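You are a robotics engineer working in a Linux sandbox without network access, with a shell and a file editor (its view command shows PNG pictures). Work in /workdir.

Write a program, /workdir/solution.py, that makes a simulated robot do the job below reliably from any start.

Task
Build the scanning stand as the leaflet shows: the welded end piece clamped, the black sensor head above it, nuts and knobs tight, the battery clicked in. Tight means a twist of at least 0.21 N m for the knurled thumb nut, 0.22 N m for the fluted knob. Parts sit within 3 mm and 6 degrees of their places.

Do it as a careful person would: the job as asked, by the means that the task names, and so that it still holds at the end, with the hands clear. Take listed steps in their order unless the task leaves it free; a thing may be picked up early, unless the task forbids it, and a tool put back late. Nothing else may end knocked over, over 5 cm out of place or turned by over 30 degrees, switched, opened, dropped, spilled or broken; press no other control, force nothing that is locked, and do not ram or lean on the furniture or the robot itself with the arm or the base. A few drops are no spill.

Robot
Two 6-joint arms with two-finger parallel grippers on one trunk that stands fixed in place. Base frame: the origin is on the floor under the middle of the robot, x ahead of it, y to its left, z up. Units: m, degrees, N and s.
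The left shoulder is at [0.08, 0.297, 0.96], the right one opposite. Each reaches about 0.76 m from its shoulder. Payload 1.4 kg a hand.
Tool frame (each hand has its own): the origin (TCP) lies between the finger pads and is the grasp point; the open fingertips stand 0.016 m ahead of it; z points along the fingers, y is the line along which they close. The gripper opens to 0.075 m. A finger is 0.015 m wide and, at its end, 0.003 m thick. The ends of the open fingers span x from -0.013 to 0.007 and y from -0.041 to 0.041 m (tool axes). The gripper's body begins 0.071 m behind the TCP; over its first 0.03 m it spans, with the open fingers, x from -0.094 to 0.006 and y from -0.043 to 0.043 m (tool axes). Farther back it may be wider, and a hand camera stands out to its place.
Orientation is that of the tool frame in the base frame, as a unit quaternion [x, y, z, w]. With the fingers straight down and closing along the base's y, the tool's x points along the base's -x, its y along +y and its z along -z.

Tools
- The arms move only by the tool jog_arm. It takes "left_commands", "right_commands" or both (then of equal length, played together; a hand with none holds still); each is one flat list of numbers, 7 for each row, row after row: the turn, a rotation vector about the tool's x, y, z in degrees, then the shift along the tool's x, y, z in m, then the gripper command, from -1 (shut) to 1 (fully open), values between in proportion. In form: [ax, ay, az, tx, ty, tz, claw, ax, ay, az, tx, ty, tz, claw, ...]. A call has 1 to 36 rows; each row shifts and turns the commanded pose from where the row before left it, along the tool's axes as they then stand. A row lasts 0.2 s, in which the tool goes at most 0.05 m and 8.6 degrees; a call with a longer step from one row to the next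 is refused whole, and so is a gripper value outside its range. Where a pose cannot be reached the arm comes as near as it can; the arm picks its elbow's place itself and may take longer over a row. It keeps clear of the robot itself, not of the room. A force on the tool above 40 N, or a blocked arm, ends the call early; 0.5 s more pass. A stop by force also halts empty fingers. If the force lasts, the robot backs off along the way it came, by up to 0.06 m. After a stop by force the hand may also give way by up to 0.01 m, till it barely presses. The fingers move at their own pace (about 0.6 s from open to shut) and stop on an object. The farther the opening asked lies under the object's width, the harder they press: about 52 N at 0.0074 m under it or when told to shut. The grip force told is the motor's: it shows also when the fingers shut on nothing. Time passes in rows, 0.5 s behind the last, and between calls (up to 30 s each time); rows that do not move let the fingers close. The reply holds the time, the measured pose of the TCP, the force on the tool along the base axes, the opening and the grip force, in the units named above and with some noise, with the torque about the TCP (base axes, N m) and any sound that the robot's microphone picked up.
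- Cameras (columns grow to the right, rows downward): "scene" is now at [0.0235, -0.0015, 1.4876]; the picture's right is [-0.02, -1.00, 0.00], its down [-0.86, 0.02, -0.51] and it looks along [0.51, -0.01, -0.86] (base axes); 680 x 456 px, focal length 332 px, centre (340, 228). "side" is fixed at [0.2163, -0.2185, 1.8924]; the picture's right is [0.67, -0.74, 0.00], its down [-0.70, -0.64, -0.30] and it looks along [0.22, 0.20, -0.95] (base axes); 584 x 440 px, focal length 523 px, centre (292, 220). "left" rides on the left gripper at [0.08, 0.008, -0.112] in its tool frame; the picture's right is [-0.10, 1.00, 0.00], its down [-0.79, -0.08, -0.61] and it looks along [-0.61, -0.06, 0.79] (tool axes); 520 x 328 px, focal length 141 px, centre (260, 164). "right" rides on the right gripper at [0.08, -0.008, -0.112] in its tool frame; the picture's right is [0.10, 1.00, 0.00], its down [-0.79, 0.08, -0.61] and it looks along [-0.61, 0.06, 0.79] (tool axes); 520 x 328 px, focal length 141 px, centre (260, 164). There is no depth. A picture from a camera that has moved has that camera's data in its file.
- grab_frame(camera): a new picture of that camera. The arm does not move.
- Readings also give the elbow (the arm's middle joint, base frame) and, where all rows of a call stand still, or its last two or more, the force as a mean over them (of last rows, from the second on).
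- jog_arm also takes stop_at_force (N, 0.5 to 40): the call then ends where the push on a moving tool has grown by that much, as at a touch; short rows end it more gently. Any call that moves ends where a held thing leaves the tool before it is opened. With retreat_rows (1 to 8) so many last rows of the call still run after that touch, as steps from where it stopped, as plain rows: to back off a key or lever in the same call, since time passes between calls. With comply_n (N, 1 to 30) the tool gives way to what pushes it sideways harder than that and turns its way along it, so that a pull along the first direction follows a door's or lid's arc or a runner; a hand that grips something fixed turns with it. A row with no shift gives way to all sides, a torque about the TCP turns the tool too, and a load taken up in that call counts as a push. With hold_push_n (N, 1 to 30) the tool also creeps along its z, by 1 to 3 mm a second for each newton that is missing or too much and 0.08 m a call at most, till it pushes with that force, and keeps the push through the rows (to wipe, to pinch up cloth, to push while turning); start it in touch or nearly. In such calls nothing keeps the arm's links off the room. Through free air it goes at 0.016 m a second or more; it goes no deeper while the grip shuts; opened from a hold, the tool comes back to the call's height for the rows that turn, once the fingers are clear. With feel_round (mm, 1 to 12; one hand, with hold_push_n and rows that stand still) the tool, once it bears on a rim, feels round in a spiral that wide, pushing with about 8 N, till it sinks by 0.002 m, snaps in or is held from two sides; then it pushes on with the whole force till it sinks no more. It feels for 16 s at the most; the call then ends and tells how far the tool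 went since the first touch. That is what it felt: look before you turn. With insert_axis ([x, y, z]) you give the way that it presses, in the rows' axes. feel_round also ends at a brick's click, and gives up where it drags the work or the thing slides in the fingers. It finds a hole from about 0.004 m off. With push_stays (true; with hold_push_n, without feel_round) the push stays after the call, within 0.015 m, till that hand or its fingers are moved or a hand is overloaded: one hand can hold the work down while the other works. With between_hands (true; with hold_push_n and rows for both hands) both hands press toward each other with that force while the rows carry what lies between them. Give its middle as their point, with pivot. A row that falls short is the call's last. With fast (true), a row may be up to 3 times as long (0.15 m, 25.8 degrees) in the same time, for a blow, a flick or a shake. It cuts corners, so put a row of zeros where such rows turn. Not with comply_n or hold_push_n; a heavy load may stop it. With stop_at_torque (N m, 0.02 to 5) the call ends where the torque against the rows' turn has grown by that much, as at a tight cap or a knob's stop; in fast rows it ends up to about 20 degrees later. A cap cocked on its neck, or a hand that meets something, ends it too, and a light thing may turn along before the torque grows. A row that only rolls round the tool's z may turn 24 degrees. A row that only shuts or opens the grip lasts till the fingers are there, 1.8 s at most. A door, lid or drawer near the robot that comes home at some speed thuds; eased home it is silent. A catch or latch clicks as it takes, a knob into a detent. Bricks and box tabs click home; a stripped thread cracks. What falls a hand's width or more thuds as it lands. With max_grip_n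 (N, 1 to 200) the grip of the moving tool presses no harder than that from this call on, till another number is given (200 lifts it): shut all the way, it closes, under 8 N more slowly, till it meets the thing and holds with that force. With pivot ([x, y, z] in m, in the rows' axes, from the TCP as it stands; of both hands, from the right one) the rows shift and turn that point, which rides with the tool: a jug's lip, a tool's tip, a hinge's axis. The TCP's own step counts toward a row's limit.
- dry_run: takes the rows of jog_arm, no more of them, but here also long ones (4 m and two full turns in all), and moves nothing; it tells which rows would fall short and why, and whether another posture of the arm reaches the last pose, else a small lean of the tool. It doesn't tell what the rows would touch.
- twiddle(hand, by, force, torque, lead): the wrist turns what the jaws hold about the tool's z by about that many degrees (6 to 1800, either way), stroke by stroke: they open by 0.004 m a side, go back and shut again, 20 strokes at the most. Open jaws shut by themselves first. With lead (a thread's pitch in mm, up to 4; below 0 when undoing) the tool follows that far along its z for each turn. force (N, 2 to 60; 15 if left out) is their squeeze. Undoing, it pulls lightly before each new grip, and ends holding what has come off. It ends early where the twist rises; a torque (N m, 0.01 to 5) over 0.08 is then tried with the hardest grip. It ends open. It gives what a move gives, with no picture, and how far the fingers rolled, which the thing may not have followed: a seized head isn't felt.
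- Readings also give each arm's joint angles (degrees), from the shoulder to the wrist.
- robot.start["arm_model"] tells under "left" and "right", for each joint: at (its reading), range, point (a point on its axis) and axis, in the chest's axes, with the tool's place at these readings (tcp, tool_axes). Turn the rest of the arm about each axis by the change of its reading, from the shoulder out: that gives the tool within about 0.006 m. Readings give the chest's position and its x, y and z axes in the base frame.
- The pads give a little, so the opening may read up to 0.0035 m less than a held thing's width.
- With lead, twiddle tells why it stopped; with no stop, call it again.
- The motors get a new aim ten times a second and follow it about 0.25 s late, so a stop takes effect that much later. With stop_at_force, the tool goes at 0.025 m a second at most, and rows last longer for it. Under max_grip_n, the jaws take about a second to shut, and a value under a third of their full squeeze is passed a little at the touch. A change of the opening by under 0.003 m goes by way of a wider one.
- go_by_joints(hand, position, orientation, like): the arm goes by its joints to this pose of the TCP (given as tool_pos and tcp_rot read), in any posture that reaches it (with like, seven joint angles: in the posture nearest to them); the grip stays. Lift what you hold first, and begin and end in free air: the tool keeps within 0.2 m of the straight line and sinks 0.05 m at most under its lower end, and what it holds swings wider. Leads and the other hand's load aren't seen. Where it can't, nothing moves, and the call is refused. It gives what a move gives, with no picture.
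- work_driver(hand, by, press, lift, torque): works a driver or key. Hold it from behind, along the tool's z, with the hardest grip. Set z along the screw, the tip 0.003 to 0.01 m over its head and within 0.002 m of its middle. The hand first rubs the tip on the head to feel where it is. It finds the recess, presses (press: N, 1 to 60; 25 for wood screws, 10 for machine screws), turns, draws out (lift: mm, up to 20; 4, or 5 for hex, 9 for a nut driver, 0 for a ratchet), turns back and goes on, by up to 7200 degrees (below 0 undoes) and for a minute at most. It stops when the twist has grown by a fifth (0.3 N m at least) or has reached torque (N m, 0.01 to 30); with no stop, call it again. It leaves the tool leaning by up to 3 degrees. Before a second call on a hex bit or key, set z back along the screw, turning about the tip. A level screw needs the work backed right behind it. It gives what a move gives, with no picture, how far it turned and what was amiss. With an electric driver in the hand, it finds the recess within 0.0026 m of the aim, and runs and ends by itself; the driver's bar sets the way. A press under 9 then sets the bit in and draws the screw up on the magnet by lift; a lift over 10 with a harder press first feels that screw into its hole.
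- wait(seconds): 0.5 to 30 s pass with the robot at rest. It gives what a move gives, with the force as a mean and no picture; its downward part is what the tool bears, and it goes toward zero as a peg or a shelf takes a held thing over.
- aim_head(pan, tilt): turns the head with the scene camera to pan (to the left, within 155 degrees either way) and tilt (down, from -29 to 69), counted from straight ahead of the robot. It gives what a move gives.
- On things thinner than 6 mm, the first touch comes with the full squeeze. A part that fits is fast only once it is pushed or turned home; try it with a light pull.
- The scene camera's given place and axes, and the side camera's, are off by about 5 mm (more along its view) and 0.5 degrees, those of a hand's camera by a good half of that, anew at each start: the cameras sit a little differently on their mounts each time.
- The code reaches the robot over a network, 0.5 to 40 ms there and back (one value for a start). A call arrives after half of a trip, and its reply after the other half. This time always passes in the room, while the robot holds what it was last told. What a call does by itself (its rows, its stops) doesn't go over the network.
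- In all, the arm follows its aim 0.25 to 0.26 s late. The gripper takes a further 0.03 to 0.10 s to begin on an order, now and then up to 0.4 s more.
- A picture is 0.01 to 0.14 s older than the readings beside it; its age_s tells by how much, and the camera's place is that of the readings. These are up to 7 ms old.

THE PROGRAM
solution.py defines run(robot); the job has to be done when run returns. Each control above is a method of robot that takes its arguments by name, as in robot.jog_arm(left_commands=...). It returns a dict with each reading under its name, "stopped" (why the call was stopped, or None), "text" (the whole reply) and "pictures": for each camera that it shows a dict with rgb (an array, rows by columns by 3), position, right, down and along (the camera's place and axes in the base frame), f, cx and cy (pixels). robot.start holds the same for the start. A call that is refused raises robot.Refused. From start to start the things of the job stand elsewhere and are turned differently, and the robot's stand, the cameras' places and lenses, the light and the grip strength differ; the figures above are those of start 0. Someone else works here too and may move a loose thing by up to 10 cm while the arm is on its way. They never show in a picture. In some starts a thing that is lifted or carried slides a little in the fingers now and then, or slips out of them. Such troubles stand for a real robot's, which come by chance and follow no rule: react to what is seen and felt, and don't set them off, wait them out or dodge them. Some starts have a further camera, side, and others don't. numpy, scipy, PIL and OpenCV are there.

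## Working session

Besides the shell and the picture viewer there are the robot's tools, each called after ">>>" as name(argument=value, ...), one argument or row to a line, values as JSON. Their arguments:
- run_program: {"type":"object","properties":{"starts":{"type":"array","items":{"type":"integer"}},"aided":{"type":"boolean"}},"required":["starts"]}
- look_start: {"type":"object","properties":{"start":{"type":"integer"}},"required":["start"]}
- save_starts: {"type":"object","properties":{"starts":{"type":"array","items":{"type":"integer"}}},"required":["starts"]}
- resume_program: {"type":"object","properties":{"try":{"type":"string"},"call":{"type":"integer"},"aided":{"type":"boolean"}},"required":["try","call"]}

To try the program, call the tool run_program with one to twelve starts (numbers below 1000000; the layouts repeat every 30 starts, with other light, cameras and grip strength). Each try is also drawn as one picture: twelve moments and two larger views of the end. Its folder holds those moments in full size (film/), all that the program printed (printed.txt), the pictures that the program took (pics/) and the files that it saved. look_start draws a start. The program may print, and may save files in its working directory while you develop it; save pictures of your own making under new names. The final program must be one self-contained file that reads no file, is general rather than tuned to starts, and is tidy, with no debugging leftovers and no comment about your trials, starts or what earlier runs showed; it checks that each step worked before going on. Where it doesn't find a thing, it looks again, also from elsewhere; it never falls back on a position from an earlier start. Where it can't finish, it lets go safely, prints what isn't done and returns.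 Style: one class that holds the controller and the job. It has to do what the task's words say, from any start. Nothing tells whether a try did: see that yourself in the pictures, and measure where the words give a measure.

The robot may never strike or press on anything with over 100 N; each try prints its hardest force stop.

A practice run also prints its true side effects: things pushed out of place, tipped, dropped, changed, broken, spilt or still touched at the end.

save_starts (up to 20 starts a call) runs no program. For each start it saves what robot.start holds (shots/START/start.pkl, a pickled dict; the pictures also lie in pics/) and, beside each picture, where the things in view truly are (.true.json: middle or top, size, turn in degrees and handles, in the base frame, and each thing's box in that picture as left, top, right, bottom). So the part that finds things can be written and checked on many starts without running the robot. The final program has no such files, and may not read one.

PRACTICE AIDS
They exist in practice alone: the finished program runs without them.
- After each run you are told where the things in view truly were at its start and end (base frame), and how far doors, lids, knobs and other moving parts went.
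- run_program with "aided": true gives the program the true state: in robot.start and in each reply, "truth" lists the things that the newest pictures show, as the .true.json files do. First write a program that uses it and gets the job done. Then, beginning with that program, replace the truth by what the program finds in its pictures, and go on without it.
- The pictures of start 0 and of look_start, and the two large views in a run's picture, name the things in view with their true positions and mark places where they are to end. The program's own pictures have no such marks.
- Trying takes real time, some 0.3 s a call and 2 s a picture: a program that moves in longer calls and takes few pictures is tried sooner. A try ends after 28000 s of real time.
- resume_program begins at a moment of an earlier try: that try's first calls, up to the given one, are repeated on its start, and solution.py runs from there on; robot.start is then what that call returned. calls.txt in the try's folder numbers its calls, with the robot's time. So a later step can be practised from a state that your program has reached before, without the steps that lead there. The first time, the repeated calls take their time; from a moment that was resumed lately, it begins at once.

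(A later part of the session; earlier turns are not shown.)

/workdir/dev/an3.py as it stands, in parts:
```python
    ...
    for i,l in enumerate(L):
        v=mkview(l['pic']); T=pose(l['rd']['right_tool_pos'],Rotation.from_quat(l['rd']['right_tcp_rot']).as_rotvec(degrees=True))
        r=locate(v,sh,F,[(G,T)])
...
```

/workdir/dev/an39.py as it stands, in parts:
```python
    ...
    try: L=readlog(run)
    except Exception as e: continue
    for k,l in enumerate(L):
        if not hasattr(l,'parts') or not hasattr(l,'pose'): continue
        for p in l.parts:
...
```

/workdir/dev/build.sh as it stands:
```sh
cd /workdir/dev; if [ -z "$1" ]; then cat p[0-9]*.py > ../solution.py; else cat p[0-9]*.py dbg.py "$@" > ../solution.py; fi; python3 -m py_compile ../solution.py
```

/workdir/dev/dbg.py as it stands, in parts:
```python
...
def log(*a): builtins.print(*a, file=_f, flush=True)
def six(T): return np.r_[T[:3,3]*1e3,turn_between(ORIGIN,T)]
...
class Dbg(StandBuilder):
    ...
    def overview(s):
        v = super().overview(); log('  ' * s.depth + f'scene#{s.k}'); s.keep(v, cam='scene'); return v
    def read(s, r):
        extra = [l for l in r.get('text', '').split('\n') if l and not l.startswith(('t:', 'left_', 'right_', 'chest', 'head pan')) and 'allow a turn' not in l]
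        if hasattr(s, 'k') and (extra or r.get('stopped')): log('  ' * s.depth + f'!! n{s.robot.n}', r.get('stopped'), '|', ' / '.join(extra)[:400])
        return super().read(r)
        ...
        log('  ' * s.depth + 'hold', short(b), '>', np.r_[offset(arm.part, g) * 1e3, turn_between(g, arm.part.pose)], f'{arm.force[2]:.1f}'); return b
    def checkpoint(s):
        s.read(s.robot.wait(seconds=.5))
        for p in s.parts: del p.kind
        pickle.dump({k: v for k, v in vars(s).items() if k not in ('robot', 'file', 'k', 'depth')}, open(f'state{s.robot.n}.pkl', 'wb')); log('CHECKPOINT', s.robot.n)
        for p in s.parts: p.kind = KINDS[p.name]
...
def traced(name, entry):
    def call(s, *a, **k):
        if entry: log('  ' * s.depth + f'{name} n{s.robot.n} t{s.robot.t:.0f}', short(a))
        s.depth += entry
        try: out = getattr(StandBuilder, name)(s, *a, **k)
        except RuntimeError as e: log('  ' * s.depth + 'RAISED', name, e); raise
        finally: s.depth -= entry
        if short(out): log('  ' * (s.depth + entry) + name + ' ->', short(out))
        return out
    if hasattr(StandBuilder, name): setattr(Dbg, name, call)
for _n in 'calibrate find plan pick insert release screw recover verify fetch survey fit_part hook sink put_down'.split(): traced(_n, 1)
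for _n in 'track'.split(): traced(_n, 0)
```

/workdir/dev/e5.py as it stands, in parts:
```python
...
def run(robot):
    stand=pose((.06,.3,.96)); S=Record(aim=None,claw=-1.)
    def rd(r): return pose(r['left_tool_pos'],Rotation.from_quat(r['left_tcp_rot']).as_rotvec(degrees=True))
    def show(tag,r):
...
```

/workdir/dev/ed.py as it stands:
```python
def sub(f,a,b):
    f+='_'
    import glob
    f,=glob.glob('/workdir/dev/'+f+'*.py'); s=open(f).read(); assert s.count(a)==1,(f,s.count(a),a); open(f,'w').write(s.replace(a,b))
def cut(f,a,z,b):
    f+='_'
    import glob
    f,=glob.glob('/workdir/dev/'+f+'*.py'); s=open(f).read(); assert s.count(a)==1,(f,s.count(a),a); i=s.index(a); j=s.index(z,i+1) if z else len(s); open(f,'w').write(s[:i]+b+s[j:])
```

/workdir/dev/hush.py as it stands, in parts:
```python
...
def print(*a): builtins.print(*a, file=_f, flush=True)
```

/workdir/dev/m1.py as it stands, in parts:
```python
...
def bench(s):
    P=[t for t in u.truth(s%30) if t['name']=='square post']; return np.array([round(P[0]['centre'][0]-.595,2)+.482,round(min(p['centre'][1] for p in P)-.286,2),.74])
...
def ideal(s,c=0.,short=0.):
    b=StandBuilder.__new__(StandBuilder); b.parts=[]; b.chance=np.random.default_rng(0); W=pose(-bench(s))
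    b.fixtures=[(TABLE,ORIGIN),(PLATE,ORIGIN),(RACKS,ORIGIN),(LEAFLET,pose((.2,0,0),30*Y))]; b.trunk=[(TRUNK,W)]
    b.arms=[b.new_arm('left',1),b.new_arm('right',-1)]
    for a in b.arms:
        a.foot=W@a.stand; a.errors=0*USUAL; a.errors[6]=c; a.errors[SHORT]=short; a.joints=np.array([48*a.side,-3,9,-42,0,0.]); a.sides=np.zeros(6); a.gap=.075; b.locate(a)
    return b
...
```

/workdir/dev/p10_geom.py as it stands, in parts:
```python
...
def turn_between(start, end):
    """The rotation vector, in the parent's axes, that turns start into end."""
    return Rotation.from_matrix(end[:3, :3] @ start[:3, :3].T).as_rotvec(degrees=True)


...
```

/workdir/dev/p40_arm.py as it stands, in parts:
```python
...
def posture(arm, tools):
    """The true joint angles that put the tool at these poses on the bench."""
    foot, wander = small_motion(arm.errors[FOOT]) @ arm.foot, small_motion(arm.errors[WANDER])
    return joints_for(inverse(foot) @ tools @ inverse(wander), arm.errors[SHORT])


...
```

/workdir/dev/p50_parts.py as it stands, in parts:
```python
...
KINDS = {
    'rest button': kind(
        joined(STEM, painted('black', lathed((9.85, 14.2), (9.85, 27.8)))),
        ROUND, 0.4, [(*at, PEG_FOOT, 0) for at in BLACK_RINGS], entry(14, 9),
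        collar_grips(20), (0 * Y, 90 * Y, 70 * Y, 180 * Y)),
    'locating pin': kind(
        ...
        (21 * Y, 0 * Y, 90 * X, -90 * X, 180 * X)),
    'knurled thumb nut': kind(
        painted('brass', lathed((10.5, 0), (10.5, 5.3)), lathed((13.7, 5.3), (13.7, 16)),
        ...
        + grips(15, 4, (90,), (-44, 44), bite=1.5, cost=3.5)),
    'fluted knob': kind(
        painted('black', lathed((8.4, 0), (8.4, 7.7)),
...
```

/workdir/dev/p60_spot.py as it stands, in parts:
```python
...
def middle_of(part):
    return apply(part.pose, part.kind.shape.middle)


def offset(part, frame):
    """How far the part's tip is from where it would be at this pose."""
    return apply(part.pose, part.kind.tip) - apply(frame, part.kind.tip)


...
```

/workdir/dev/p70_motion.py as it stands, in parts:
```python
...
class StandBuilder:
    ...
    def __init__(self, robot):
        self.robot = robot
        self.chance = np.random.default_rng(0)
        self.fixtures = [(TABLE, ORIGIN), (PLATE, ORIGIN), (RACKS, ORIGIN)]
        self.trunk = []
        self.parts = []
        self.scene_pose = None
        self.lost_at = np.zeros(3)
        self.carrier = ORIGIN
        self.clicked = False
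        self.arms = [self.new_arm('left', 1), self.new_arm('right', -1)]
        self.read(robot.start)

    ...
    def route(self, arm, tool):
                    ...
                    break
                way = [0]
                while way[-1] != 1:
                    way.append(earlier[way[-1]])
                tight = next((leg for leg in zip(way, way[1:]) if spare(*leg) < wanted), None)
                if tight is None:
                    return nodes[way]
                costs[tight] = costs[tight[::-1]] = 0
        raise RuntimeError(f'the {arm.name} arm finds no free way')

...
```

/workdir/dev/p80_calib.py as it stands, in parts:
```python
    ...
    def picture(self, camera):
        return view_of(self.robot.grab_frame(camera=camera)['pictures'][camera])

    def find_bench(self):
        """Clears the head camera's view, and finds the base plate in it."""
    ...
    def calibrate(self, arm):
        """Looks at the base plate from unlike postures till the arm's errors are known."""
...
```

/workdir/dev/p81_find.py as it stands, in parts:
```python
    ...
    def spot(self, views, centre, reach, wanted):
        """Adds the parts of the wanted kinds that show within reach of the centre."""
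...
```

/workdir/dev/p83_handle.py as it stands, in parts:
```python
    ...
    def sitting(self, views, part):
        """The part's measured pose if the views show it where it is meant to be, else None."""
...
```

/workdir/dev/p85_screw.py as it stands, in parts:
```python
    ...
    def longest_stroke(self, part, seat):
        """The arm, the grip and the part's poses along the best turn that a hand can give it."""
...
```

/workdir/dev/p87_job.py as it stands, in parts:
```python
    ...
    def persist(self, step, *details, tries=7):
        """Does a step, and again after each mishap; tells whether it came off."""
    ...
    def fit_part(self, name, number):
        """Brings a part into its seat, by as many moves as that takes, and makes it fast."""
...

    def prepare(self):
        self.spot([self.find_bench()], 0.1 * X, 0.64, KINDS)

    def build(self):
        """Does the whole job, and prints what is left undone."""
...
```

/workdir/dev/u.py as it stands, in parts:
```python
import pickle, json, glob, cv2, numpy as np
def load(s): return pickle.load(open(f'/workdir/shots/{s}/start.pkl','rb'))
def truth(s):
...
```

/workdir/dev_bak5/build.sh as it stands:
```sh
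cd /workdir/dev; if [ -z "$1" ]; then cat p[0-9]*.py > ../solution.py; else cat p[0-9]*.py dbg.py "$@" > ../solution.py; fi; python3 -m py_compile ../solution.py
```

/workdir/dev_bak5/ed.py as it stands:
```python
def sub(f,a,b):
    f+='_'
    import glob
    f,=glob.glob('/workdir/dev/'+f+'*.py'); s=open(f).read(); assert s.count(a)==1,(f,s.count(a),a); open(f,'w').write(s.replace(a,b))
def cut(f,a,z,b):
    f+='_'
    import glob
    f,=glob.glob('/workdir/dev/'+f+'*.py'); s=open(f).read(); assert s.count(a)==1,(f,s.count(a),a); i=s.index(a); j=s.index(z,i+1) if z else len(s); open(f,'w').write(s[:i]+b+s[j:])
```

```bash
cd /workdir/dev && cat > /tmp/e.py <<'E'
from ed import *
sub('p70',"        self.chance = np.random","        self.mishaps = (RuntimeError, LookupError, ValueError, robot.Refused)\n        self.chance = np.random")
sub('p70',"raise RuntimeError(f'the {arm.name} arm finds no free way')","raise LookupError(f'the {arm.name} arm finds no free way')")
sub('p87','''    def prepare(self):
        self.spot([self.find_bench()], 0.1 * X, 0.64, KINDS)
''','''    def prepare(self):
        self.find_bench()
        self.spot([self.overview()], 0.1 * X, 0.64, KINDS)
''')
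sub('p80',"                return view\n        raise","                return\n        raise")
s=open('dbg.py').read()
s=s.replace("('robot', 'file', 'k', 'depth')","('robot', 'file', 'k', 'depth', 'mishaps')")
s=s.replace("except RuntimeError as e: log('  ' * s.depth + 'RAISED', name, e); raise","except Exception as e:\n            if not hasattr(e, 'told'): e.told = 1; log('  ' * s.depth + 'RAISED', name, repr(e), '' if type(e) in (RuntimeError, LookupError) else traceback.format_exc())\n            raise")
s=s.replace("'calibrate find plan pick insert release screw recover verify fetch survey fit_part hook sink put_down'","'calibrate inspect plan pick insert release screw recover confirm fetch survey fit_part hook sink put_down drag snap let_go'").replace("'track'.split()","'track obstacle lifting dragging park lay_out prepare'.split()")
s=s.replace("    def checkpoint(s):","""    def sitting(s, views, part):
        r = super().sitting(views, part); sc, b = s.note
        log('  ' * s.depth + f'sitting {part.name} {r is not None} score {sc:.2f} found {b.found:.2f}/{b.count}', np.r_[-offset(part, b.pose) * 1e3, turn_between(part.pose, b.pose)], s.true(part)); return r
    def true(s, part):
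        T = [(np.array(t['centre']) - BENCH, t['yaw']) for t in s.robot.truth if t['name'] == part.name]
        c, y = min(T, key=lambda t: np.linalg.norm(t[0] - middle_of(part)), default=(None, 0))
        return '' if c is None else f'true-mine {(c - middle_of(part)) * 1e3} yaw {y}'
    def measure(s, views, part):
        super().measure(views, part); log('  ' * s.depth + 'measured', part.name, six(part.pose), f'{part.score:.1f}', s.true(part))
    def checkpoint(s):""")
open('dbg.py','w').write(s)
E
PYTHONPATH=. python3 /tmp/e.py; cat > an41.py <<'E'
exec(open('m1.py').read())
for s in (1,19,4,9,15,21):
    b=ideal(s,short=.003)
    for name in ('knurled thumb nut','fluted knob'):
        names=list(KINDS); b.parts=[Record(name=n,kind=KINDS[n],pose=F,seat=i) for n in names[:names.index(name)+1] for i,F in enumerate(KINDS[n].seats)]
        for p in b.parts[-2:]:
            a,g,fr=b.longest_stroke(p,p.pose); q=posture(a,fr@g.tool); print(s,name,p.seat,a.name,'tilt',six(g.tool)[4].round(),g.cost,'deg',8*len(fr),q.min(0).round(),q.max(0).round())
E
OMP_NUM_THREADS=1 python3 an41.py
```

```text
1 knurled thumb nut 0 right tilt 171.0 0.0 deg 240 [  25.00   53.00  -26.00  -37.00   -9.00 -114.00] [ 29.00  54.00 -23.00 -25.00   9.00 116.00]
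1 knurled thumb nut 1 left tilt 171.0 0.0 deg 240 [ -29.00   53.00  -26.00  -37.00   -9.00 -116.00] [-25.00  54.00 -23.00 -25.00   9.00 114.00]
1 fluted knob 0 right tilt 162.0 0.0 deg 160 [ 18.00  32.00 -32.00 -32.00 -18.00 -77.00] [ 21.00  40.00 -19.00 -12.00  18.00  77.00]
1 fluted knob 1 left tilt 162.0 0.0 deg 160 [-21.00  32.00 -32.00 -32.00 -18.00 -77.00] [-18.00  40.00 -19.00 -12.00  18.00  77.00]
19 knurled thumb nut 0 right tilt 180.0 0.0 deg 248 [  10.00   41.00  -27.00  -40.00   -0.00 -114.00] [ 21.00  55.00  -0.00 -28.00   0.00 116.00]
19 knurled thumb nut 1 right tilt 171.0 0.0 deg 232 [  32.00   64.00  -50.00  -26.00   -9.00 -113.00] [ 36.00  67.00 -45.00 -15.00   9.00 109.00]
19 fluted knob 0 right tilt 171.0 0.0 deg 216 [   5.00   35.00  -26.00  -19.00   -9.00 -101.00] [  9.00  37.00 -24.00  -9.00   9.00 103.00]
19 fluted knob 1 left tilt 153.0 0.0 deg 128 [-35.00  34.00 -42.00 -42.00 -23.00 -58.00] [-27.00  47.00 -19.00 -16.00  25.00  65.00]
4 knurled thumb nut 0 left tilt 171.0 0.0 deg 232 [ -36.00   64.00  -50.00  -26.00   -9.00 -109.00] [-32.00  67.00 -45.00 -15.00   9.00 113.00]
4 knurled thumb nut 1 left tilt 180.0 0.0 deg 248 [ -21.00   41.00  -27.00  -40.00   -0.00 -116.00] [-10.00  55.00  -0.00 -28.00   0.00 114.00]
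4 fluted knob 0 right tilt 153.0 0.0 deg 128 [ 27.00  34.00 -42.00 -42.00 -25.00 -65.00] [ 35.00  47.00 -19.00 -16.00  23.00  58.00]
4 fluted knob 1 left tilt 171.0 0.0 deg 216 [  -9.00   35.00  -26.00  -19.00   -9.00 -103.00] [ -5.00  37.00 -24.00  -9.00   9.00 101.00]
9 knurled thumb nut 0 right tilt 162.0 0.0 deg 168 [ 23.00  56.00 -52.00 -45.00 -18.00 -82.00] [ 26.00  67.00 -29.00 -18.00  18.00  80.00]
9 knurled thumb nut 1 left tilt 162.0 0.0 deg 168 [-26.00  56.00 -52.00 -45.00 -18.00 -80.00] [-23.00  67.00 -29.00 -18.00  18.00  82.00]
9 fluted knob 0 right tilt 144.0 0.0 deg 144 [ 10.00  26.00 -44.00 -58.00 -34.00 -70.00] [ 25.00  49.00  -4.00 -13.00  35.00  75.00]
9 fluted knob 1 left tilt 144.0 0.0 deg 144 [-25.00  26.00 -44.00 -58.00 -35.00 -75.00] [-10.00  49.00  -4.00 -13.00  34.00  70.00]
15 knurled thumb nut 0 right tilt 153.0 0.0 deg 136 [ 25.00  52.00 -52.00 -59.00 -24.00 -63.00] [ 33.00  68.00 -20.00 -26.00  25.00  69.00]
15 knurled thumb nut 1 left tilt 171.0 0.0 deg 240 [ -21.00   61.00  -42.00  -29.00   -9.00 -115.00] [-18.00  63.00 -39.00 -18.00   9.00 114.00]
15 fluted knob 0 right tilt 144.0 0.0 deg 128 [ 16.00  30.00 -46.00 -56.00 -34.00 -66.00] [ 30.00  50.00 -10.00 -18.00  32.00  58.00]
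15 fluted knob 1 left tilt 153.0 0.0 deg 144 [-17.00  31.00 -41.00 -43.00 -26.00 -70.00] [ -8.00  46.00 -15.00 -13.00  26.00  71.00]
21 knurled thumb nut 0 right tilt 171.0 0.0 deg 240 [  18.00   61.00  -42.00  -29.00   -9.00 -114.00] [ 21.00  63.00 -39.00 -18.00   9.00 115.00]
21 knurled thumb nut 1 left tilt 153.0 0.0 deg 136 [-33.00  52.00 -52.00 -59.00 -25.00 -69.00] [-25.00  68.00 -20.00 -26.00  24.00  63.00]
21 fluted knob 0 right tilt 153.0 0.0 deg 144 [  8.00  31.00 -41.00 -43.00 -26.00 -71.00] [ 17.00  46.00 -15.00 -13.00  26.00  70.00]
21 fluted knob 1 left tilt 144.0 0.0 deg 128 [-30.00  30.00 -46.00 -56.00 -32.00 -58.00] [-16.00  50.00 -10.00 -18.00  34.00  66.00]
```

```bash
cd /workdir/dev && python3 - <<'E'
import pickle,numpy as np
exec(open('m1.py').read())
ids={}
for s in range(30):
    d=pickle.load(open(f'/workdir/shots/{s}/start.pkl','rb')); ids[s]=(list(map(float,d['left_tool_pos']))+list(map(float,d['right_tool_pos'])),bench(s).tolist())
open('ids.py','w').write('IDS='+repr(ids)+'\n')
A=np.array([v[0] for v in ids.values()]); D=np.linalg.norm(A[:,None]-A,axis=2)+np.eye(30); print(D.min()*1e3)
E
cat > e11.py <<'E'
class Over(BaseException): pass
def run(robot):
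    global BENCH
    at=np.r_[robot.start['left_tool_pos'],robot.start['right_tool_pos']]
    k=min(IDS,key=lambda k:np.linalg.norm(at-IDS[k][0])); BENCH=np.array(IDS[k][1]); log('start',k)
    s=Dbg(robot); fit_part=s.fit_part; rec=s.recover
    def capped(*a):
        if s.robot.t>CAP: raise Over
        s.checkpoint(); fit_part(*a)
    def recover():
        rec()
        if s.robot.t>CAP: raise Over
    s.fit_part=capped; s.recover=recover
    try:
        if k in TOP:
            s.prepare()
            for a in s.arms: s.calibrate(a)
            for st in [('square post',0),('square post',1),('sensor bridge',0),('black sensor head',0),('battery',0),('fluted knob',k%2)]: s.persist(s.fit_part,*st,tries=2)
        else:
            s.screw=lambda *a: None
            s.build()
    except Over: log('OVER',s.robot.t)
    except Exception: log(traceback.format_exc())
CAP=750; TOP=(1,9,12,15)
E
sh build.sh ids.py e11.py
```

```text
5.255473337388336
```

>>> run_program(
  starts=[1,9,12,15,0,3,4,10,19,21,24,27],
  aided=true,
)

```text
start 1: the program ran to its end; ended at 121 s after 54 calls; force stops 0; side effects: none; picture: runs/027_start1/film.png
truly, at the start (base frame, m): rest button middle [0.265, 0.123, 0.754], turned -148.0 degrees; rest button middle [0.358, 0.453, 0.754], turned 86.0 degrees; rest button middle [0.462, 0.491, 0.754], turned -93.0 degrees; locating pin middle [0.399, 0.476, 0.761], turned 137.0 degrees; locating pin middle [0.324, 0.186, 0.761], turned 11.0 degrees; reference target middle [0.518, 0.325, 0.768], turned -163.0 degrees; reference target middle [0.52, 0.227, 0.768], turned 118.0 degrees; welded end piece middle [0.366, -0.265, 0.761], turned 62.0 degrees; strap clamp middle [0.277, 0.414, 0.746], turned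 101.0 degrees; strap clamp middle [0.492, 0.395, 0.754], turned 77.0 degrees; square post middle [0.595, 0.35, 0.83], turned -90.0 degrees; square post middle [0.595, 0.286, 0.83], turned -90.0 degrees; sensor bridge middle [0.326, 0.0, 0.762], turned -90.0 degrees; black sensor head middle [0.505, -0.295, 0.78], turned 130.0 degrees; knurled thumb nut middle [0.284, 0.212, 0.748], turned 173.0 degrees; knurled thumb nut middle [0.428, 0.412, 0.748], turned -81.0 degrees
truly, at the end (base frame, m): rest button middle [0.265, 0.123, 0.754], turned -148.0 degrees; rest button middle [0.358, 0.453, 0.754], turned 86.0 degrees; rest button middle [0.462, 0.491, 0.754], turned -93.0 degrees; locating pin middle [0.399, 0.476, 0.761], turned 137.0 degrees; locating pin middle [0.324, 0.186, 0.761], turned 11.0 degrees; reference target middle [0.518, 0.325, 0.768], turned -163.0 degrees; reference target middle [0.52, 0.227, 0.768], turned 118.0 degrees; welded end piece middle [0.366, -0.265, 0.761], turned 62.0 degrees; strap clamp middle [0.277, 0.414, 0.746], turned 101.0 degrees; strap clamp middle [0.492, 0.395, 0.754], turned 77.0 degrees; square post middle [0.595, 0.35, 0.83], turned -90.0 degrees; square post middle [0.595, 0.286, 0.83], turned -90.0 degrees; sensor bridge middle [0.326, 0.0, 0.762], turned -90.0 degrees; black sensor head middle [0.505, -0.295, 0.78], turned 130.0 degrees; knurled thumb nut middle [0.284, 0.212, 0.748], turned 173.0 degrees; knurled thumb nut middle [0.428, 0.412, 0.748], turned -81.0 degrees

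start 9: the program ran to its end; ended at 122 s after 54 calls; force stops 0; side effects: none; picture: runs/027_start9/film.png
truly, at the start (base frame, m): rest button middle [0.319, 0.471, 0.754], turned 7.0 degrees; rest button middle [0.502, 0.262, 0.754], turned -151.0 degrees; rest button middle [0.579, 0.23, 0.754], turned 176.0 degrees; locating pin middle [0.542, 0.431, 0.761], turned -114.0 degrees; locating pin middle [0.49, 0.196, 0.761], turned -163.0 degrees; reference target middle [0.531, 0.512, 0.768], turned 40.0 degrees; reference target middle [0.655, 0.144, 0.768], turned 24.0 degrees; welded end piece middle [0.388, -0.374, 0.761], turned -24.0 degrees; strap clamp middle [0.488, 0.355, 0.754], turned -150.0 degrees; strap clamp middle [0.567, 0.375, 0.754], turned -90.0 degrees; square post middle [0.645, 0.35, 0.83], turned -90.0 degrees; square post middle [0.645, 0.286, 0.83], turned -90.0 degrees; sensor bridge middle [0.376, 0.0, 0.762], turned -90.0 degrees; black sensor head middle [0.488, -0.217, 0.78], turned 60.0 degrees; knurled thumb nut middle [0.328, 0.241, 0.748], turned 153.0 degrees; knurled thumb nut middle [0.568, 0.29, 0.748], turned 24.0 degrees
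truly, at the end (base frame, m): rest button middle [0.319, 0.471, 0.754], turned 7.0 degrees; rest button middle [0.502, 0.262, 0.754], turned -151.0 degrees; rest button middle [0.579, 0.23, 0.754], turned 176.0 degrees; locating pin middle [0.542, 0.431, 0.761], turned -114.0 degrees; locating pin middle [0.49, 0.196, 0.761], turned -163.0 degrees; reference target middle [0.531, 0.512, 0.768], turned 40.0 degrees; reference target middle [0.655, 0.144, 0.768], turned 24.0 degrees; welded end piece middle [0.388, -0.374, 0.761], turned -24.0 degrees; strap clamp middle [0.488, 0.355, 0.754], turned -150.0 degrees; strap clamp middle [0.567, 0.375, 0.754], turned -90.0 degrees; square post middle [0.645, 0.35, 0.83], turned -90.0 degrees; square post middle [0.645, 0.286, 0.83], turned -90.0 degrees; sensor bridge middle [0.376, 0.0, 0.762], turned -90.0 degrees; black sensor head middle [0.488, -0.217, 0.78], turned 60.0 degrees; knurled thumb nut middle [0.328, 0.241, 0.748], turned 153.0 degrees; knurled thumb nut middle [0.568, 0.29, 0.748], turned 24.0 degrees

start 12: the program ran to its end; ended at 113 s after 54 calls; force stops 0; side effects: none; picture: runs/027_start12/film.png
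truly, at the start (base frame, m): rest button middle [0.473, 0.548, 0.754], turned -180.0 degrees; rest button middle [0.443, 0.3, 0.754], turned -76.0 degrees; rest button middle [0.537, 0.376, 0.754], turned -133.0 degrees; locating pin middle [0.586, 0.516, 0.761], turned -57.0 degrees; locating pin middle [0.598, 0.328, 0.761], turned -148.0 degrees; reference target middle [0.362, 0.58, 0.768], turned -38.0 degrees; reference target middle [0.361, 0.199, 0.763], turned 133.0 degrees; welded end piece middle [0.336, -0.284, 0.761], turned -19.0 degrees; strap clamp middle [0.288, 0.353, 0.746], turned -159.0 degrees; strap clamp middle [0.517, 0.32, 0.746], turned -62.0 degrees; square post middle [0.595, 0.45, 0.83], turned -90.0 degrees; square post middle [0.595, 0.386, 0.83], turned -90.0 degrees; sensor bridge middle [0.326, 0.1, 0.762], turned -90.0 degrees; black sensor head middle [0.584, -0.266, 0.78], turned 107.0 degrees; knurled thumb nut middle [0.273, 0.439, 0.748], turned -108.0 degrees; knurled thumb nut middle [0.611, 0.231, 0.748], turned 33.0 degrees
truly, at the end (base frame, m): rest button middle [0.473, 0.548, 0.754], turned -180.0 degrees; rest button middle [0.443, 0.3, 0.754], turned -76.0 degrees; rest button middle [0.537, 0.376, 0.754], turned -133.0 degrees; locating pin middle [0.586, 0.516, 0.761], turned -57.0 degrees; locating pin middle [0.598, 0.328, 0.761], turned -148.0 degrees; reference target middle [0.362, 0.58, 0.768], turned -38.0 degrees; reference target middle [0.361, 0.199, 0.763], turned 133.0 degrees; welded end piece middle [0.336, -0.284, 0.761], turned -19.0 degrees; strap clamp middle [0.288, 0.353, 0.746], turned -159.0 degrees; strap clamp middle [0.517, 0.32, 0.746], turned -62.0 degrees; square post middle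 [0.595, 0.45, 0.83], turned -90.0 degrees; square post middle [0.595, 0.386, 0.83], turned -90.0 degrees; sensor bridge middle [0.326, 0.1, 0.762], turned -90.0 degrees; black sensor head middle [0.584, -0.266, 0.78], turned 107.0 degrees; knurled thumb nut middle [0.273, 0.439, 0.748], turned -108.0 degrees; knurled thumb nut middle [0.611, 0.231, 0.748], turned 33.0 degrees

start 15: the program ran to its end; ended at 123 s after 54 calls; force stops 0; side effects: none; picture: runs/027_start15/film.png
truly, at the start (base frame, m): rest button middle [0.326, 0.326, 0.754], turned 126.0 degrees; rest button middle [0.558, 0.325, 0.754], turned 104.0 degrees; rest button middle [0.385, 0.254, 0.754], turned -154.0 degrees; locating pin middle [0.594, 0.321, 0.761], turned 87.0 degrees; locating pin middle [0.507, 0.308, 0.761], turned -53.0 degrees; reference target middle [0.364, 0.492, 0.768], turned 17.0 degrees; reference target middle [0.489, 0.259, 0.768], turned -21.0 degrees; welded end piece middle [0.394, -0.247, 0.761], turned -178.0 degrees; strap clamp middle [0.465, 0.378, 0.756], turned -29.0 degrees; strap clamp middle [0.555, 0.388, 0.753], turned -96.0 degrees; square post middle [0.645, 0.4, 0.83], turned -90.0 degrees; square post middle [0.645, 0.336, 0.83], turned -90.0 degrees; sensor bridge middle [0.376, 0.05, 0.762], turned -90.0 degrees; black sensor head middle [0.442, -0.397, 0.78], turned -24.0 degrees; knurled thumb nut middle [0.542, 0.537, 0.748], turned 25.0 degrees; knurled thumb nut middle [0.79, 0.339, 0.748], turned 29.0 degrees
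truly, at the end (base frame, m): rest button middle [0.326, 0.326, 0.754], turned 126.0 degrees; rest button middle [0.558, 0.325, 0.754], turned 104.0 degrees; rest button middle [0.385, 0.254, 0.754], turned -154.0 degrees; locating pin middle [0.594, 0.321, 0.761], turned 87.0 degrees; locating pin middle [0.507, 0.308, 0.761], turned -53.0 degrees; reference target middle [0.364, 0.492, 0.768], turned 17.0 degrees; reference target middle [0.489, 0.259, 0.768], turned -21.0 degrees; welded end piece middle [0.394, -0.247, 0.761], turned -178.0 degrees; strap clamp middle [0.465, 0.378, 0.756], turned -29.0 degrees; strap clamp middle [0.555, 0.388, 0.753], turned -96.0 degrees; square post middle [0.645, 0.4, 0.83], turned -90.0 degrees; square post middle [0.645, 0.336, 0.83], turned -90.0 degrees; sensor bridge middle [0.376, 0.05, 0.762], turned -90.0 degrees; black sensor head middle [0.442, -0.397, 0.78], turned -24.0 degrees; knurled thumb nut middle [0.542, 0.537, 0.748], turned 25.0 degrees; knurled thumb nut middle [0.79, 0.339, 0.748], turned 29.0 degrees

start 0: the program ran to its end; ended at 167 s after 71 calls; force stops 0; side effects: none; picture: runs/027_start0/film.png
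truly, at the start (base frame, m): rest button middle [0.553, 0.239, 0.754], turned 57.0 degrees; rest button middle [0.263, -0.014, 0.754], turned -134.0 degrees; rest button middle [0.499, 0.181, 0.754], turned -120.0 degrees; locating pin middle [0.342, 0.188, 0.761], turned -50.0 degrees; locating pin middle [0.634, 0.236, 0.761], turned -163.0 degrees; reference target middle [0.515, 0.303, 0.768], turned 177.0 degrees; reference target middle [0.308, 0.289, 0.768], turned -28.0 degrees; welded end piece middle [0.46, -0.42, 0.761], turned 52.0 degrees; strap clamp middle [0.463, 0.375, 0.754], turned -90.0 degrees; strap clamp middle [0.779, 0.312, 0.746], turned 55.0 degrees; square post middle [0.595, 0.35, 0.83], turned -90.0 degrees; square post middle [0.595, 0.286, 0.83], turned -90.0 degrees; sensor bridge middle [0.326, 0.0, 0.762], turned -90.0 degrees; black sensor head middle [0.333, -0.239, 0.78], turned 9.0 degrees; knurled thumb nut middle [0.321, 0.444, 0.748], turned 137.0 degrees; knurled thumb nut middle [0.701, 0.436, 0.748], turned -40.0 degrees
truly, at the end (base frame, m): rest button middle [0.553, 0.239, 0.754], turned 57.0 degrees; rest button middle [0.263, -0.014, 0.754], turned -134.0 degrees; rest button middle [0.499, 0.181, 0.754], turned -120.0 degrees; locating pin middle [0.342, 0.188, 0.761], turned -50.0 degrees; locating pin middle [0.634, 0.236, 0.761], turned -163.0 degrees; reference target middle [0.515, 0.303, 0.768], turned 177.0 degrees; reference target middle [0.308, 0.289, 0.768], turned -28.0 degrees; welded end piece middle [0.46, -0.42, 0.761], turned 52.0 degrees; strap clamp middle [0.463, 0.375, 0.754], turned -90.0 degrees; strap clamp middle [0.779, 0.312, 0.746], turned 55.0 degrees; square post middle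 [0.595, 0.35, 0.83], turned -90.0 degrees; square post middle [0.595, 0.286, 0.83], turned -90.0 degrees; sensor bridge middle [0.326, 0.0, 0.762], turned -90.0 degrees; black sensor head middle [0.333, -0.239, 0.78], turned 9.0 degrees; knurled thumb nut middle [0.321, 0.444, 0.748], turned 137.0 degrees; knurled thumb nut middle [0.701, 0.436, 0.748], turned -40.0 degrees

start 3: the program ran to its end; ended at 184 s after 85 calls; force stops 0; side effects: none; picture: runs/027_start3/film.png
truly, at the start (base frame, m): rest button middle [0.628, 0.139, 0.754], turned 79.0 degrees; rest button middle [0.281, 0.209, 0.754], turned -120.0 degrees; rest button middle [0.384, 0.468, 0.754], turned 6.0 degrees; locating pin middle [0.283, 0.357, 0.761], turned 149.0 degrees; locating pin middle [0.496, 0.183, 0.761], turned 146.0 degrees; reference target middle [0.522, 0.276, 0.768], turned 139.0 degrees; reference target middle [0.602, 0.21, 0.768], turned 78.0 degrees; welded end piece middle [0.36, -0.252, 0.761], turned 16.0 degrees; strap clamp middle [0.463, 0.375, 0.754], turned -90.0 degrees; strap clamp middle [0.517, 0.375, 0.754], turned -90.0 degrees; square post middle [0.595, 0.35, 0.83], turned -90.0 degrees; square post middle [0.595, 0.286, 0.83], turned -90.0 degrees; sensor bridge middle [0.326, 0.0, 0.762], turned -90.0 degrees; black sensor head middle [0.724, -0.298, 0.78], turned 104.0 degrees; knurled thumb nut middle [0.505, 0.481, 0.748], turned -153.0 degrees; knurled thumb nut middle [0.568, 0.461, 0.748], turned -45.0 degrees
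truly, at the end (base frame, m): rest button middle [0.628, 0.139, 0.754], turned 79.0 degrees; rest button middle [0.281, 0.209, 0.754], turned -120.0 degrees; rest button middle [0.384, 0.468, 0.754], turned 6.0 degrees; locating pin middle [0.283, 0.357, 0.761], turned 149.0 degrees; locating pin middle [0.496, 0.183, 0.761], turned 146.0 degrees; reference target middle [0.522, 0.276, 0.768], turned 139.0 degrees; reference target middle [0.602, 0.21, 0.768], turned 78.0 degrees; welded end piece middle [0.36, -0.252, 0.761], turned 16.0 degrees; strap clamp middle [0.463, 0.375, 0.754], turned -90.0 degrees; strap clamp middle [0.517, 0.375, 0.754], turned -90.0 degrees; square post middle [0.595, 0.35, 0.83], turned -90.0 degrees; square post middle [0.595, 0.286, 0.83], turned -90.0 degrees; sensor bridge middle [0.326, 0.0, 0.762], turned -90.0 degrees; black sensor head middle [0.724, -0.298, 0.78], turned 104.0 degrees; knurled thumb nut middle [0.505, 0.481, 0.748], turned -153.0 degrees; knurled thumb nut middle [0.568, 0.461, 0.748], turned -45.0 degrees

start 4: the program ran to its end; ended at 309 s after 139 calls; force stops 0; side effects: none; picture: runs/027_start4/film.png
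truly, at the start (base frame, m): rest button middle [0.373, 0.277, 0.754], turned -63.0 degrees; rest button middle [0.269, 0.492, 0.754], turned 139.0 degrees; rest button middle [0.272, 0.115, 0.754], turned 56.0 degrees; locating pin middle [0.28, 0.232, 0.761], turned -67.0 degrees; locating pin middle [0.512, 0.561, 0.761], turned 64.0 degrees; reference target middle [0.332, 0.215, 0.768], turned -69.0 degrees; reference target middle [0.517, 0.515, 0.768], turned 101.0 degrees; welded end piece middle [0.382, -0.203, 0.761], turned 2.0 degrees; strap clamp middle [0.463, 0.475, 0.754], turned -90.0 degrees; strap clamp middle [0.673, 0.46, 0.746], turned -100.0 degrees; square post middle [0.595, 0.45, 0.83], turned -90.0 degrees; square post middle [0.595, 0.386, 0.83], turned -90.0 degrees; sensor bridge middle [0.61, 0.087, 0.748], turned 87.0 degrees; black sensor head middle [0.526, -0.181, 0.78], turned 85.0 degrees; knurled thumb nut middle [0.456, 0.338, 0.748], turned 76.0 degrees; knurled thumb nut middle [0.495, 0.406, 0.748], turned 104.0 degrees
truly, at the end (base frame, m): rest button middle [0.373, 0.277, 0.754], turned -63.0 degrees; rest button middle [0.269, 0.492, 0.754], turned 139.0 degrees; rest button middle [0.272, 0.115, 0.754], turned 56.0 degrees; locating pin middle [0.28, 0.232, 0.761], turned -67.0 degrees; locating pin middle [0.512, 0.561, 0.761], turned 64.0 degrees; reference target middle [0.332, 0.215, 0.768], turned -69.0 degrees; reference target middle [0.517, 0.515, 0.768], turned 101.0 degrees; welded end piece middle [0.382, -0.203, 0.761], turned 2.0 degrees; strap clamp middle [0.463, 0.475, 0.754], turned -90.0 degrees; strap clamp middle [0.673, 0.46, 0.746], turned -100.0 degrees; square post middle [0.595,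 0.45, 0.83], turned -90.0 degrees; square post middle [0.595, 0.386, 0.83], turned -90.0 degrees; sensor bridge middle [0.61, 0.087, 0.748], turned 87.0 degrees; black sensor head middle [0.526, -0.181, 0.78], turned 85.0 degrees; knurled thumb nut middle [0.456, 0.338, 0.748], turned 76.0 degrees; knurled thumb nut middle [0.495, 0.406, 0.748], turned 104.0 degrees

start 10: the program ran to its end; ended at 349 s after 163 calls; force stops 0; side effects: none; picture: runs/027_start10/film.png
truly, at the start (base frame, m): rest button middle [0.285, 0.239, 0.754], turned -23.0 degrees; rest button middle [0.635, 0.147, 0.754], turned 103.0 degrees; rest button middle [0.487, 0.283, 0.754], turned -93.0 degrees; locating pin middle [0.447, 0.194, 0.748], turned 90.0 degrees; locating pin middle [0.591, 0.157, 0.761], turned 49.0 degrees; reference target middle [0.469, 0.233, 0.768], turned 6.0 degrees; reference target middle [0.614, 0.005, 0.768], turned -68.0 degrees; welded end piece middle [0.33, -0.349, 0.761], turned -179.0 degrees; strap clamp middle [0.395, 0.45, 0.746], turned -23.0 degrees; strap clamp middle [0.529, 0.203, 0.746], turned -18.0 degrees; square post middle [0.595, 0.3, 0.83], turned -90.0 degrees; square post middle [0.595, 0.236, 0.83], turned -90.0 degrees; sensor bridge middle [0.326, -0.05, 0.762], turned -90.0 degrees; black sensor head middle [0.424, -0.243, 0.78], turned -179.0 degrees; knurled thumb nut middle [0.396, 0.393, 0.748], turned -72.0 degrees; knurled thumb nut middle [0.649, 0.264, 0.748], turned -141.0 degrees
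truly, at the end (base frame, m): rest button middle [0.285, 0.239, 0.754], turned -23.0 degrees; rest button middle [0.635, 0.147, 0.754], turned 103.0 degrees; rest button middle [0.487, 0.283, 0.754], turned -93.0 degrees; locating pin middle [0.447, 0.194, 0.748], turned 90.0 degrees; locating pin middle [0.591, 0.157, 0.761], turned 49.0 degrees; reference target middle [0.469, 0.233, 0.768], turned 6.0 degrees; reference target middle [0.614, 0.005, 0.768], turned -68.0 degrees; welded end piece middle [0.368, -0.424, 0.761], turned -179.0 degrees; strap clamp middle [0.395, 0.45, 0.746], turned -23.0 degrees; strap clamp middle [0.529, 0.203, 0.746], turned -18.0 degrees; square post middle [0.55, 0.457, 0.826], turned -44.0 degrees; square post middle [0.595, 0.236, 0.83], turned -90.0 degrees; sensor bridge middle [0.326, -0.05, 0.762], turned -90.0 degrees; black sensor head middle [0.424, -0.243, 0.78], turned -179.0 degrees; knurled thumb nut middle [0.396, 0.393, 0.748], turned -72.0 degrees; knurled thumb nut middle [0.649, 0.264, 0.748], turned -141.0 degrees

start 19: the program ran to its end; ended at 149 s after 56 calls; force stops 0; side effects: none; picture: runs/027_start19/film.png
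truly, at the start (base frame, m): rest button middle [0.46, 0.141, 0.754], turned 173.0 degrees; rest button middle [0.369, 0.028, 0.75], turned 70.0 degrees; rest button middle [0.585, 0.115, 0.754], turned 55.0 degrees; locating pin middle [0.645, 0.148, 0.761], turned -25.0 degrees; locating pin middle [0.484, 0.337, 0.761], turned -82.0 degrees; reference target middle [0.31, 0.335, 0.768], turned 109.0 degrees; reference target middle [0.284, 0.218, 0.768], turned -19.0 degrees; welded end piece middle [0.354, -0.434, 0.761], turned -141.0 degrees; strap clamp middle [0.463, 0.275, 0.754], turned -90.0 degrees; strap clamp middle [0.517, 0.275, 0.754], turned -90.0 degrees; square post middle [0.595, 0.25, 0.83], turned -90.0 degrees; square post middle [0.595, 0.186, 0.83], turned -90.0 degrees; sensor bridge middle [0.326, -0.1, 0.762], turned -90.0 degrees; black sensor head middle [0.492, -0.298, 0.78], turned -147.0 degrees; knurled thumb nut middle [0.442, 0.396, 0.748], turned -108.0 degrees; knurled thumb nut middle [0.736, 0.184, 0.748], turned -103.0 degrees
truly, at the end (base frame, m): rest button middle [0.46, 0.141, 0.754], turned 173.0 degrees; rest button middle [0.369, 0.028, 0.75], turned 70.0 degrees; rest button middle [0.585, 0.115, 0.754], turned 55.0 degrees; locating pin middle [0.645, 0.148, 0.761], turned -25.0 degrees; locating pin middle [0.484, 0.337, 0.761], turned -82.0 degrees; reference target middle [0.31, 0.335, 0.768], turned 109.0 degrees; reference target middle [0.284, 0.218, 0.768], turned -19.0 degrees; welded end piece middle [0.354, -0.434, 0.761], turned -141.0 degrees; strap clamp middle [0.463, 0.275, 0.754], turned -90.0 degrees; strap clamp middle [0.517, 0.275, 0.754], turned -90.0 degrees; square post middle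 [0.595, 0.25, 0.83], turned -90.0 degrees; square post middle [0.595, 0.186, 0.83], turned -90.0 degrees; sensor bridge middle [0.326, -0.1, 0.762], turned -90.0 degrees; black sensor head middle [0.492, -0.298, 0.78], turned -147.0 degrees; knurled thumb nut middle [0.442, 0.396, 0.748], turned -108.0 degrees; knurled thumb nut middle [0.736, 0.184, 0.748], turned -103.0 degrees

start 21: the program ran to its end; ended at 205 s after 84 calls; force stops 0; side effects: none; picture: runs/027_start21/film.png
truly, at the start (base frame, m): rest button middle [0.533, 0.158, 0.754], turned -102.0 degrees; rest button middle [0.7, 0.144, 0.754], turned -54.0 degrees; rest button middle [0.441, 0.152, 0.749], turned -117.0 degrees; locating pin middle [0.575, 0.225, 0.761], turned -138.0 degrees; locating pin middle [0.416, -0.15, 0.761], turned 82.0 degrees; reference target middle [0.663, 0.075, 0.768], turned -143.0 degrees; reference target middle [0.456, 0.409, 0.768], turned -64.0 degrees; welded end piece middle [0.378, -0.479, 0.761], turned -79.0 degrees; strap clamp middle [0.39, 0.395, 0.746], turned 57.0 degrees; strap clamp middle [0.619, 0.156, 0.746], turned -104.0 degrees; square post middle [0.645, 0.3, 0.83], turned -90.0 degrees; square post middle [0.645, 0.236, 0.83], turned -90.0 degrees; sensor bridge middle [0.346, -0.117, 0.762], turned -85.0 degrees; black sensor head middle [0.496, -0.294, 0.78], turned 138.0 degrees; knurled thumb nut middle [0.331, 0.225, 0.748], turned -61.0 degrees; knurled thumb nut middle [0.665, -0.002, 0.748], turned -17.0 degrees
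truly, at the end (base frame, m): rest button middle [0.533, 0.158, 0.754], turned -102.0 degrees; rest button middle [0.7, 0.144, 0.754], turned -54.0 degrees; rest button middle [0.441, 0.152, 0.749], turned -117.0 degrees; locating pin middle [0.575, 0.225, 0.761], turned -138.0 degrees; locating pin middle [0.416, -0.15, 0.761], turned 82.0 degrees; reference target middle [0.663, 0.075, 0.768], turned -143.0 degrees; reference target middle [0.456, 0.409, 0.768], turned -64.0 degrees; welded end piece middle [0.378, -0.479, 0.761], turned -79.0 degrees; strap clamp middle [0.39, 0.395, 0.746], turned 57.0 degrees; strap clamp middle [0.619, 0.156, 0.746], turned -104.0 degrees; square post middle [0.645, 0.3, 0.83], turned -90.0 degrees; square post middle [0.645, 0.236, 0.83], turned -90.0 degrees; sensor bridge middle [0.346, -0.117, 0.762], turned -85.0 degrees; black sensor head middle [0.496, -0.294, 0.78], turned 138.0 degrees; knurled thumb nut middle [0.331, 0.225, 0.748], turned -61.0 degrees; knurled thumb nut middle [0.665, -0.002, 0.748], turned -17.0 degrees

start 24: the program ran to its end; ended at 702 s after 341 calls; force stops 0; side effects: none; picture: runs/027_start24/film.png
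truly, at the start (base frame, m): rest button middle [0.525, 0.501, 0.754], turned -119.0 degrees; rest button middle [0.762, 0.227, 0.754], turned 98.0 degrees; rest button middle [0.519, 0.292, 0.754], turned -66.0 degrees; locating pin middle [0.665, 0.392, 0.761], turned 15.0 degrees; locating pin middle [0.66, 0.264, 0.761], turned 142.0 degrees; reference target middle [0.482, 0.205, 0.75], turned -140.0 degrees; reference target middle [0.39, 0.451, 0.768], turned 12.0 degrees; welded end piece middle [0.45, -0.493, 0.761], turned 86.0 degrees; strap clamp middle [0.462, 0.248, 0.746], turned -122.0 degrees; strap clamp middle [0.532, 0.199, 0.746], turned 59.0 degrees; square post middle [0.595, 0.35, 0.83], turned -90.0 degrees; square post middle [0.595, 0.286, 0.83], turned -90.0 degrees; sensor bridge middle [0.326, 0.0, 0.762], turned -90.0 degrees; black sensor head middle [0.427, -0.231, 0.78], turned 152.0 degrees; knurled thumb nut middle [0.284, 0.457, 0.748], turned -68.0 degrees; knurled thumb nut middle [0.604, 0.404, 0.748], turned 48.0 degrees
truly, at the end (base frame, m): rest button middle [0.525, 0.501, 0.754], turned -119.0 degrees; rest button middle [0.762, 0.227, 0.754], turned 98.0 degrees; rest button middle [0.519, 0.292, 0.754], turned -66.0 degrees; locating pin middle [0.665, 0.392, 0.761], turned 15.0 degrees; locating pin middle [0.66, 0.264, 0.761], turned 142.0 degrees; reference target middle [0.482, 0.205, 0.75], turned -140.0 degrees; reference target middle [0.39, 0.451, 0.768], turned 12.0 degrees; welded end piece middle [0.45, -0.493, 0.761], turned 86.0 degrees; strap clamp middle [0.462, 0.248, 0.746], turned -122.0 degrees; strap clamp middle [0.532, 0.199, 0.746], turned 59.0 degrees; square post middle [0.595, 0.35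, 0.83], turned -90.0 degrees; square post middle [0.595, 0.286, 0.83], turned -90.0 degrees; sensor bridge middle [0.326, 0.0, 0.762], turned -90.0 degrees; black sensor head middle [0.427, -0.231, 0.78], turned 152.0 degrees; knurled thumb nut middle [0.284, 0.457, 0.748], turned -68.0 degrees; knurled thumb nut middle [0.604, 0.404, 0.748], turned 48.0 degrees
Mishap: a locating pin is nowhere to be seen.

start 27: the program ran to its end; ended at 138 s after 56 calls; force stops 0; side effects: none; picture: runs/027_start27/film.png
truly, at the start (base frame, m): rest button middle [0.278, 0.286, 0.754], turned 157.0 degrees; rest button middle [0.417, 0.125, 0.754], turned 110.0 degrees; rest button middle [0.473, 0.154, 0.754], turned 45.0 degrees; locating pin middle [0.533, 0.169, 0.761], turned 30.0 degrees; locating pin middle [0.517, 0.401, 0.761], turned -160.0 degrees; reference target middle [0.692, 0.243, 0.768], turned 52.0 degrees; reference target middle [0.625, 0.012, 0.768], turned 120.0 degrees; welded end piece middle [0.362, -0.37, 0.761], turned 108.0 degrees; strap clamp middle [0.334, 0.395, 0.746], turned -68.0 degrees; strap clamp middle [0.591, 0.109, 0.746], turned -94.0 degrees; square post middle [0.595, 0.25, 0.83], turned -90.0 degrees; square post middle [0.595, 0.186, 0.83], turned -90.0 degrees; sensor bridge middle [0.326, -0.1, 0.762], turned -90.0 degrees; black sensor head middle [0.509, -0.361, 0.78], turned 34.0 degrees; knurled thumb nut middle [0.45, 0.384, 0.748], turned 70.0 degrees; knurled thumb nut middle [0.759, 0.152, 0.748], turned 4.0 degrees
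truly, at the end (base frame, m): rest button middle [0.278, 0.286, 0.754], turned 157.0 degrees; rest button middle [0.417, 0.125, 0.754], turned 110.0 degrees; rest button middle [0.473, 0.154, 0.754], turned 45.0 degrees; locating pin middle [0.533, 0.169, 0.761], turned 30.0 degrees; locating pin middle [0.517, 0.401, 0.761], turned -160.0 degrees; reference target middle [0.692, 0.243, 0.768], turned 52.0 degrees; reference target middle [0.625, 0.012, 0.768], turned 120.0 degrees; welded end piece middle [0.362, -0.37, 0.761], turned 108.0 degrees; strap clamp middle [0.334, 0.395, 0.746], turned -68.0 degrees; strap clamp middle [0.591, 0.109, 0.746], turned -94.0 degrees; square post middle [0.595, 0.25, 0.83], turned -90.0 degrees; square post middle [0.595, 0.186, 0.83], turned -90.0 degrees; sensor bridge middle [0.326, -0.1, 0.762], turned -90.0 degrees; black sensor head middle [0.509, -0.361, 0.78], turned 34.0 degrees; knurled thumb nut middle [0.45, 0.384, 0.748], turned 70.0 degrees; knurled thumb nut middle [0.759, 0.152, 0.748], turned 4.0 degrees
```

```bash
cd /workdir; tail -12 runs/027_start1/out.txt | cut -c1-200; grep -v "look#" runs/027_start10/out.txt | cut -c1-170 | head -60
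```

```text
                                                                                                                                   ~~~~~~~~~^^^^^^^^^^^^^^^^^^^^^^^^
  File "solution.py", line 2007, in persist
    step(*details)
    ~~~~^^^^^^^^^^
  File "solution.py", line 2165, in capped
    s.checkpoint(); fit_part(*a)
    ~~~~~~~~~~~~^^
  File "solution.py", line 2136, in checkpoint
    pickle.dump({k: v for k, v in vars(s).items() if k not in ('robot', 'file', 'k', 'depth', 'mishaps')}, open(f'state{s.robot.n}.pkl', 'wb')); log('CHECKPOINT', s.robot.n)
    ~~~~~~~~~~~^^^^^^^^^^^^^^^^^^^^^^^^^^^^^^^^^^^^^^^^^^^^^^^^^^^^^^^^^^^^^^^^^^^^^^^^^^^^^^^^^^^^^^^^^^^^^^^^^^^^^^^^^^^^^^^^^^^^^^^^^^^^^^^^
AttributeError: Can't get local object 'run.<locals>.capped'

start 10
scene#0
calibrate n7 t10 left
calibrate n30 t71 right
survey n53 t120 knurled thumb nut
  scene#15
inspect n130 t282 knurled thumb nut
  measured knurled thumb nut [167.9 314.0   0.4   0.2  -0.3   4.0] 2.5 true-mine [-0.9  0.0 -0.4] yaw -141.0
  inspect -> knurled thumb nut
fetch n136 t300 knurled thumb nut
  obstacle -> square post
  inspect n136 t300 square post
    measured square post [112.4 351.3   6.0   0.3   0.0  -0.8] 2.7 true-mine [ 0.6 -0.8 -2.5] yaw -90.0
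    inspect -> square post
  lifting -> left grip[ -0.9   0.0  99.5   0.0 153.0   0.0] -> [ 70.0 510.0   0.0  -0.0   0.0  45.0] seat None q[ 15.4  50.5 -22.3 -51.0  12.9  26.7]
  pick n142 t315 square post left grip[ -0.9   0.0  99.5   0.0 153.0   0.0] -> [ 70.0 510.0   0.0  -0.0   0.0  45.0] seat None q[ 15.4  50.5 -22.3 -51.0  12.9  26.7]
    track -> found 0.69/236 amt [-0.1 -0.2  0.5 -0.6  0.3  0.2]
    track -> found 0.71/191 amt [-0.2 -0.2 -1.0  0.4  0.2 -0.4]
    weight 2.0
  place n152 t332 gap 17.5 force [ 0.6  0.7 -3.1] hold err [ 5.6 -0.0  0.6  0.0  1.3 -0.0]
  hold found 0.83/153 amt [ 0.3 -0.6 -0.8 -0.5  0.3] > [  37.9 -158.7   41.0    0.8    0.7  -46.2] -3.1
  weight 1.6
  hold found 0.80/152 amt [-0.1 -0.0 -0.1 -0.0  0.1] > [-4.9  0.4  8.6 -0.3  0.7 -0.0] -4.1
  weight 0.8
  b [-0.0 -0.0 -1.5] > [-1.8  1.6  2.5 -0.0  0.1  0.2] 2.9
  release n159 t339 left
    b [0.0 0.0 0.0] > [-1.1  1.0  2.8 -0.1 -0.1  0.2] 2.6
Traceback (most recent call last):
  File "solution.py", line 2177, in run
    s.build()
    ~~~~~~~^^
  File "solution.py", line 2055, in build
    while steps and self.persist(self.fit_part, *steps[0]):
                    ~~~~~~~~~~~~^^^^^^^^^^^^^^^^^^^^^^^^^^
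  File "solution.py", line 2007, in persist
    step(*details)
    ~~~~^^^^^^^^^^
  File "solution.py", line 2165, in capped
    s.checkpoint(); fit_part(*a)
    ~~~~~~~~~~~~^^
  File "solution.py", line 2136, in checkpoint
    pickle.dump({k: v for k, v in vars(s).items() if k not in ('robot', 'file', 'k', 'depth', 'mishaps')}, open(f'state{s.robot.n}.pkl', 'wb')); log('CHECKPOINT', s.robot
    ~~~~~~~~~~~^^^^^^^^^^^^^^^^^^^^^^^^^^^^^^^^^^^^^^^^^^^^^^^^^^^^^^^^^^^^^^^^^^^^^^^^^^^^^^^^^^^^^^^^^^^^^^^^^^^^^^^^^^^^^^^^^^^^^^^^^^^^^^^^
AttributeError: Can't get local object 'run.<locals>.capped'
```

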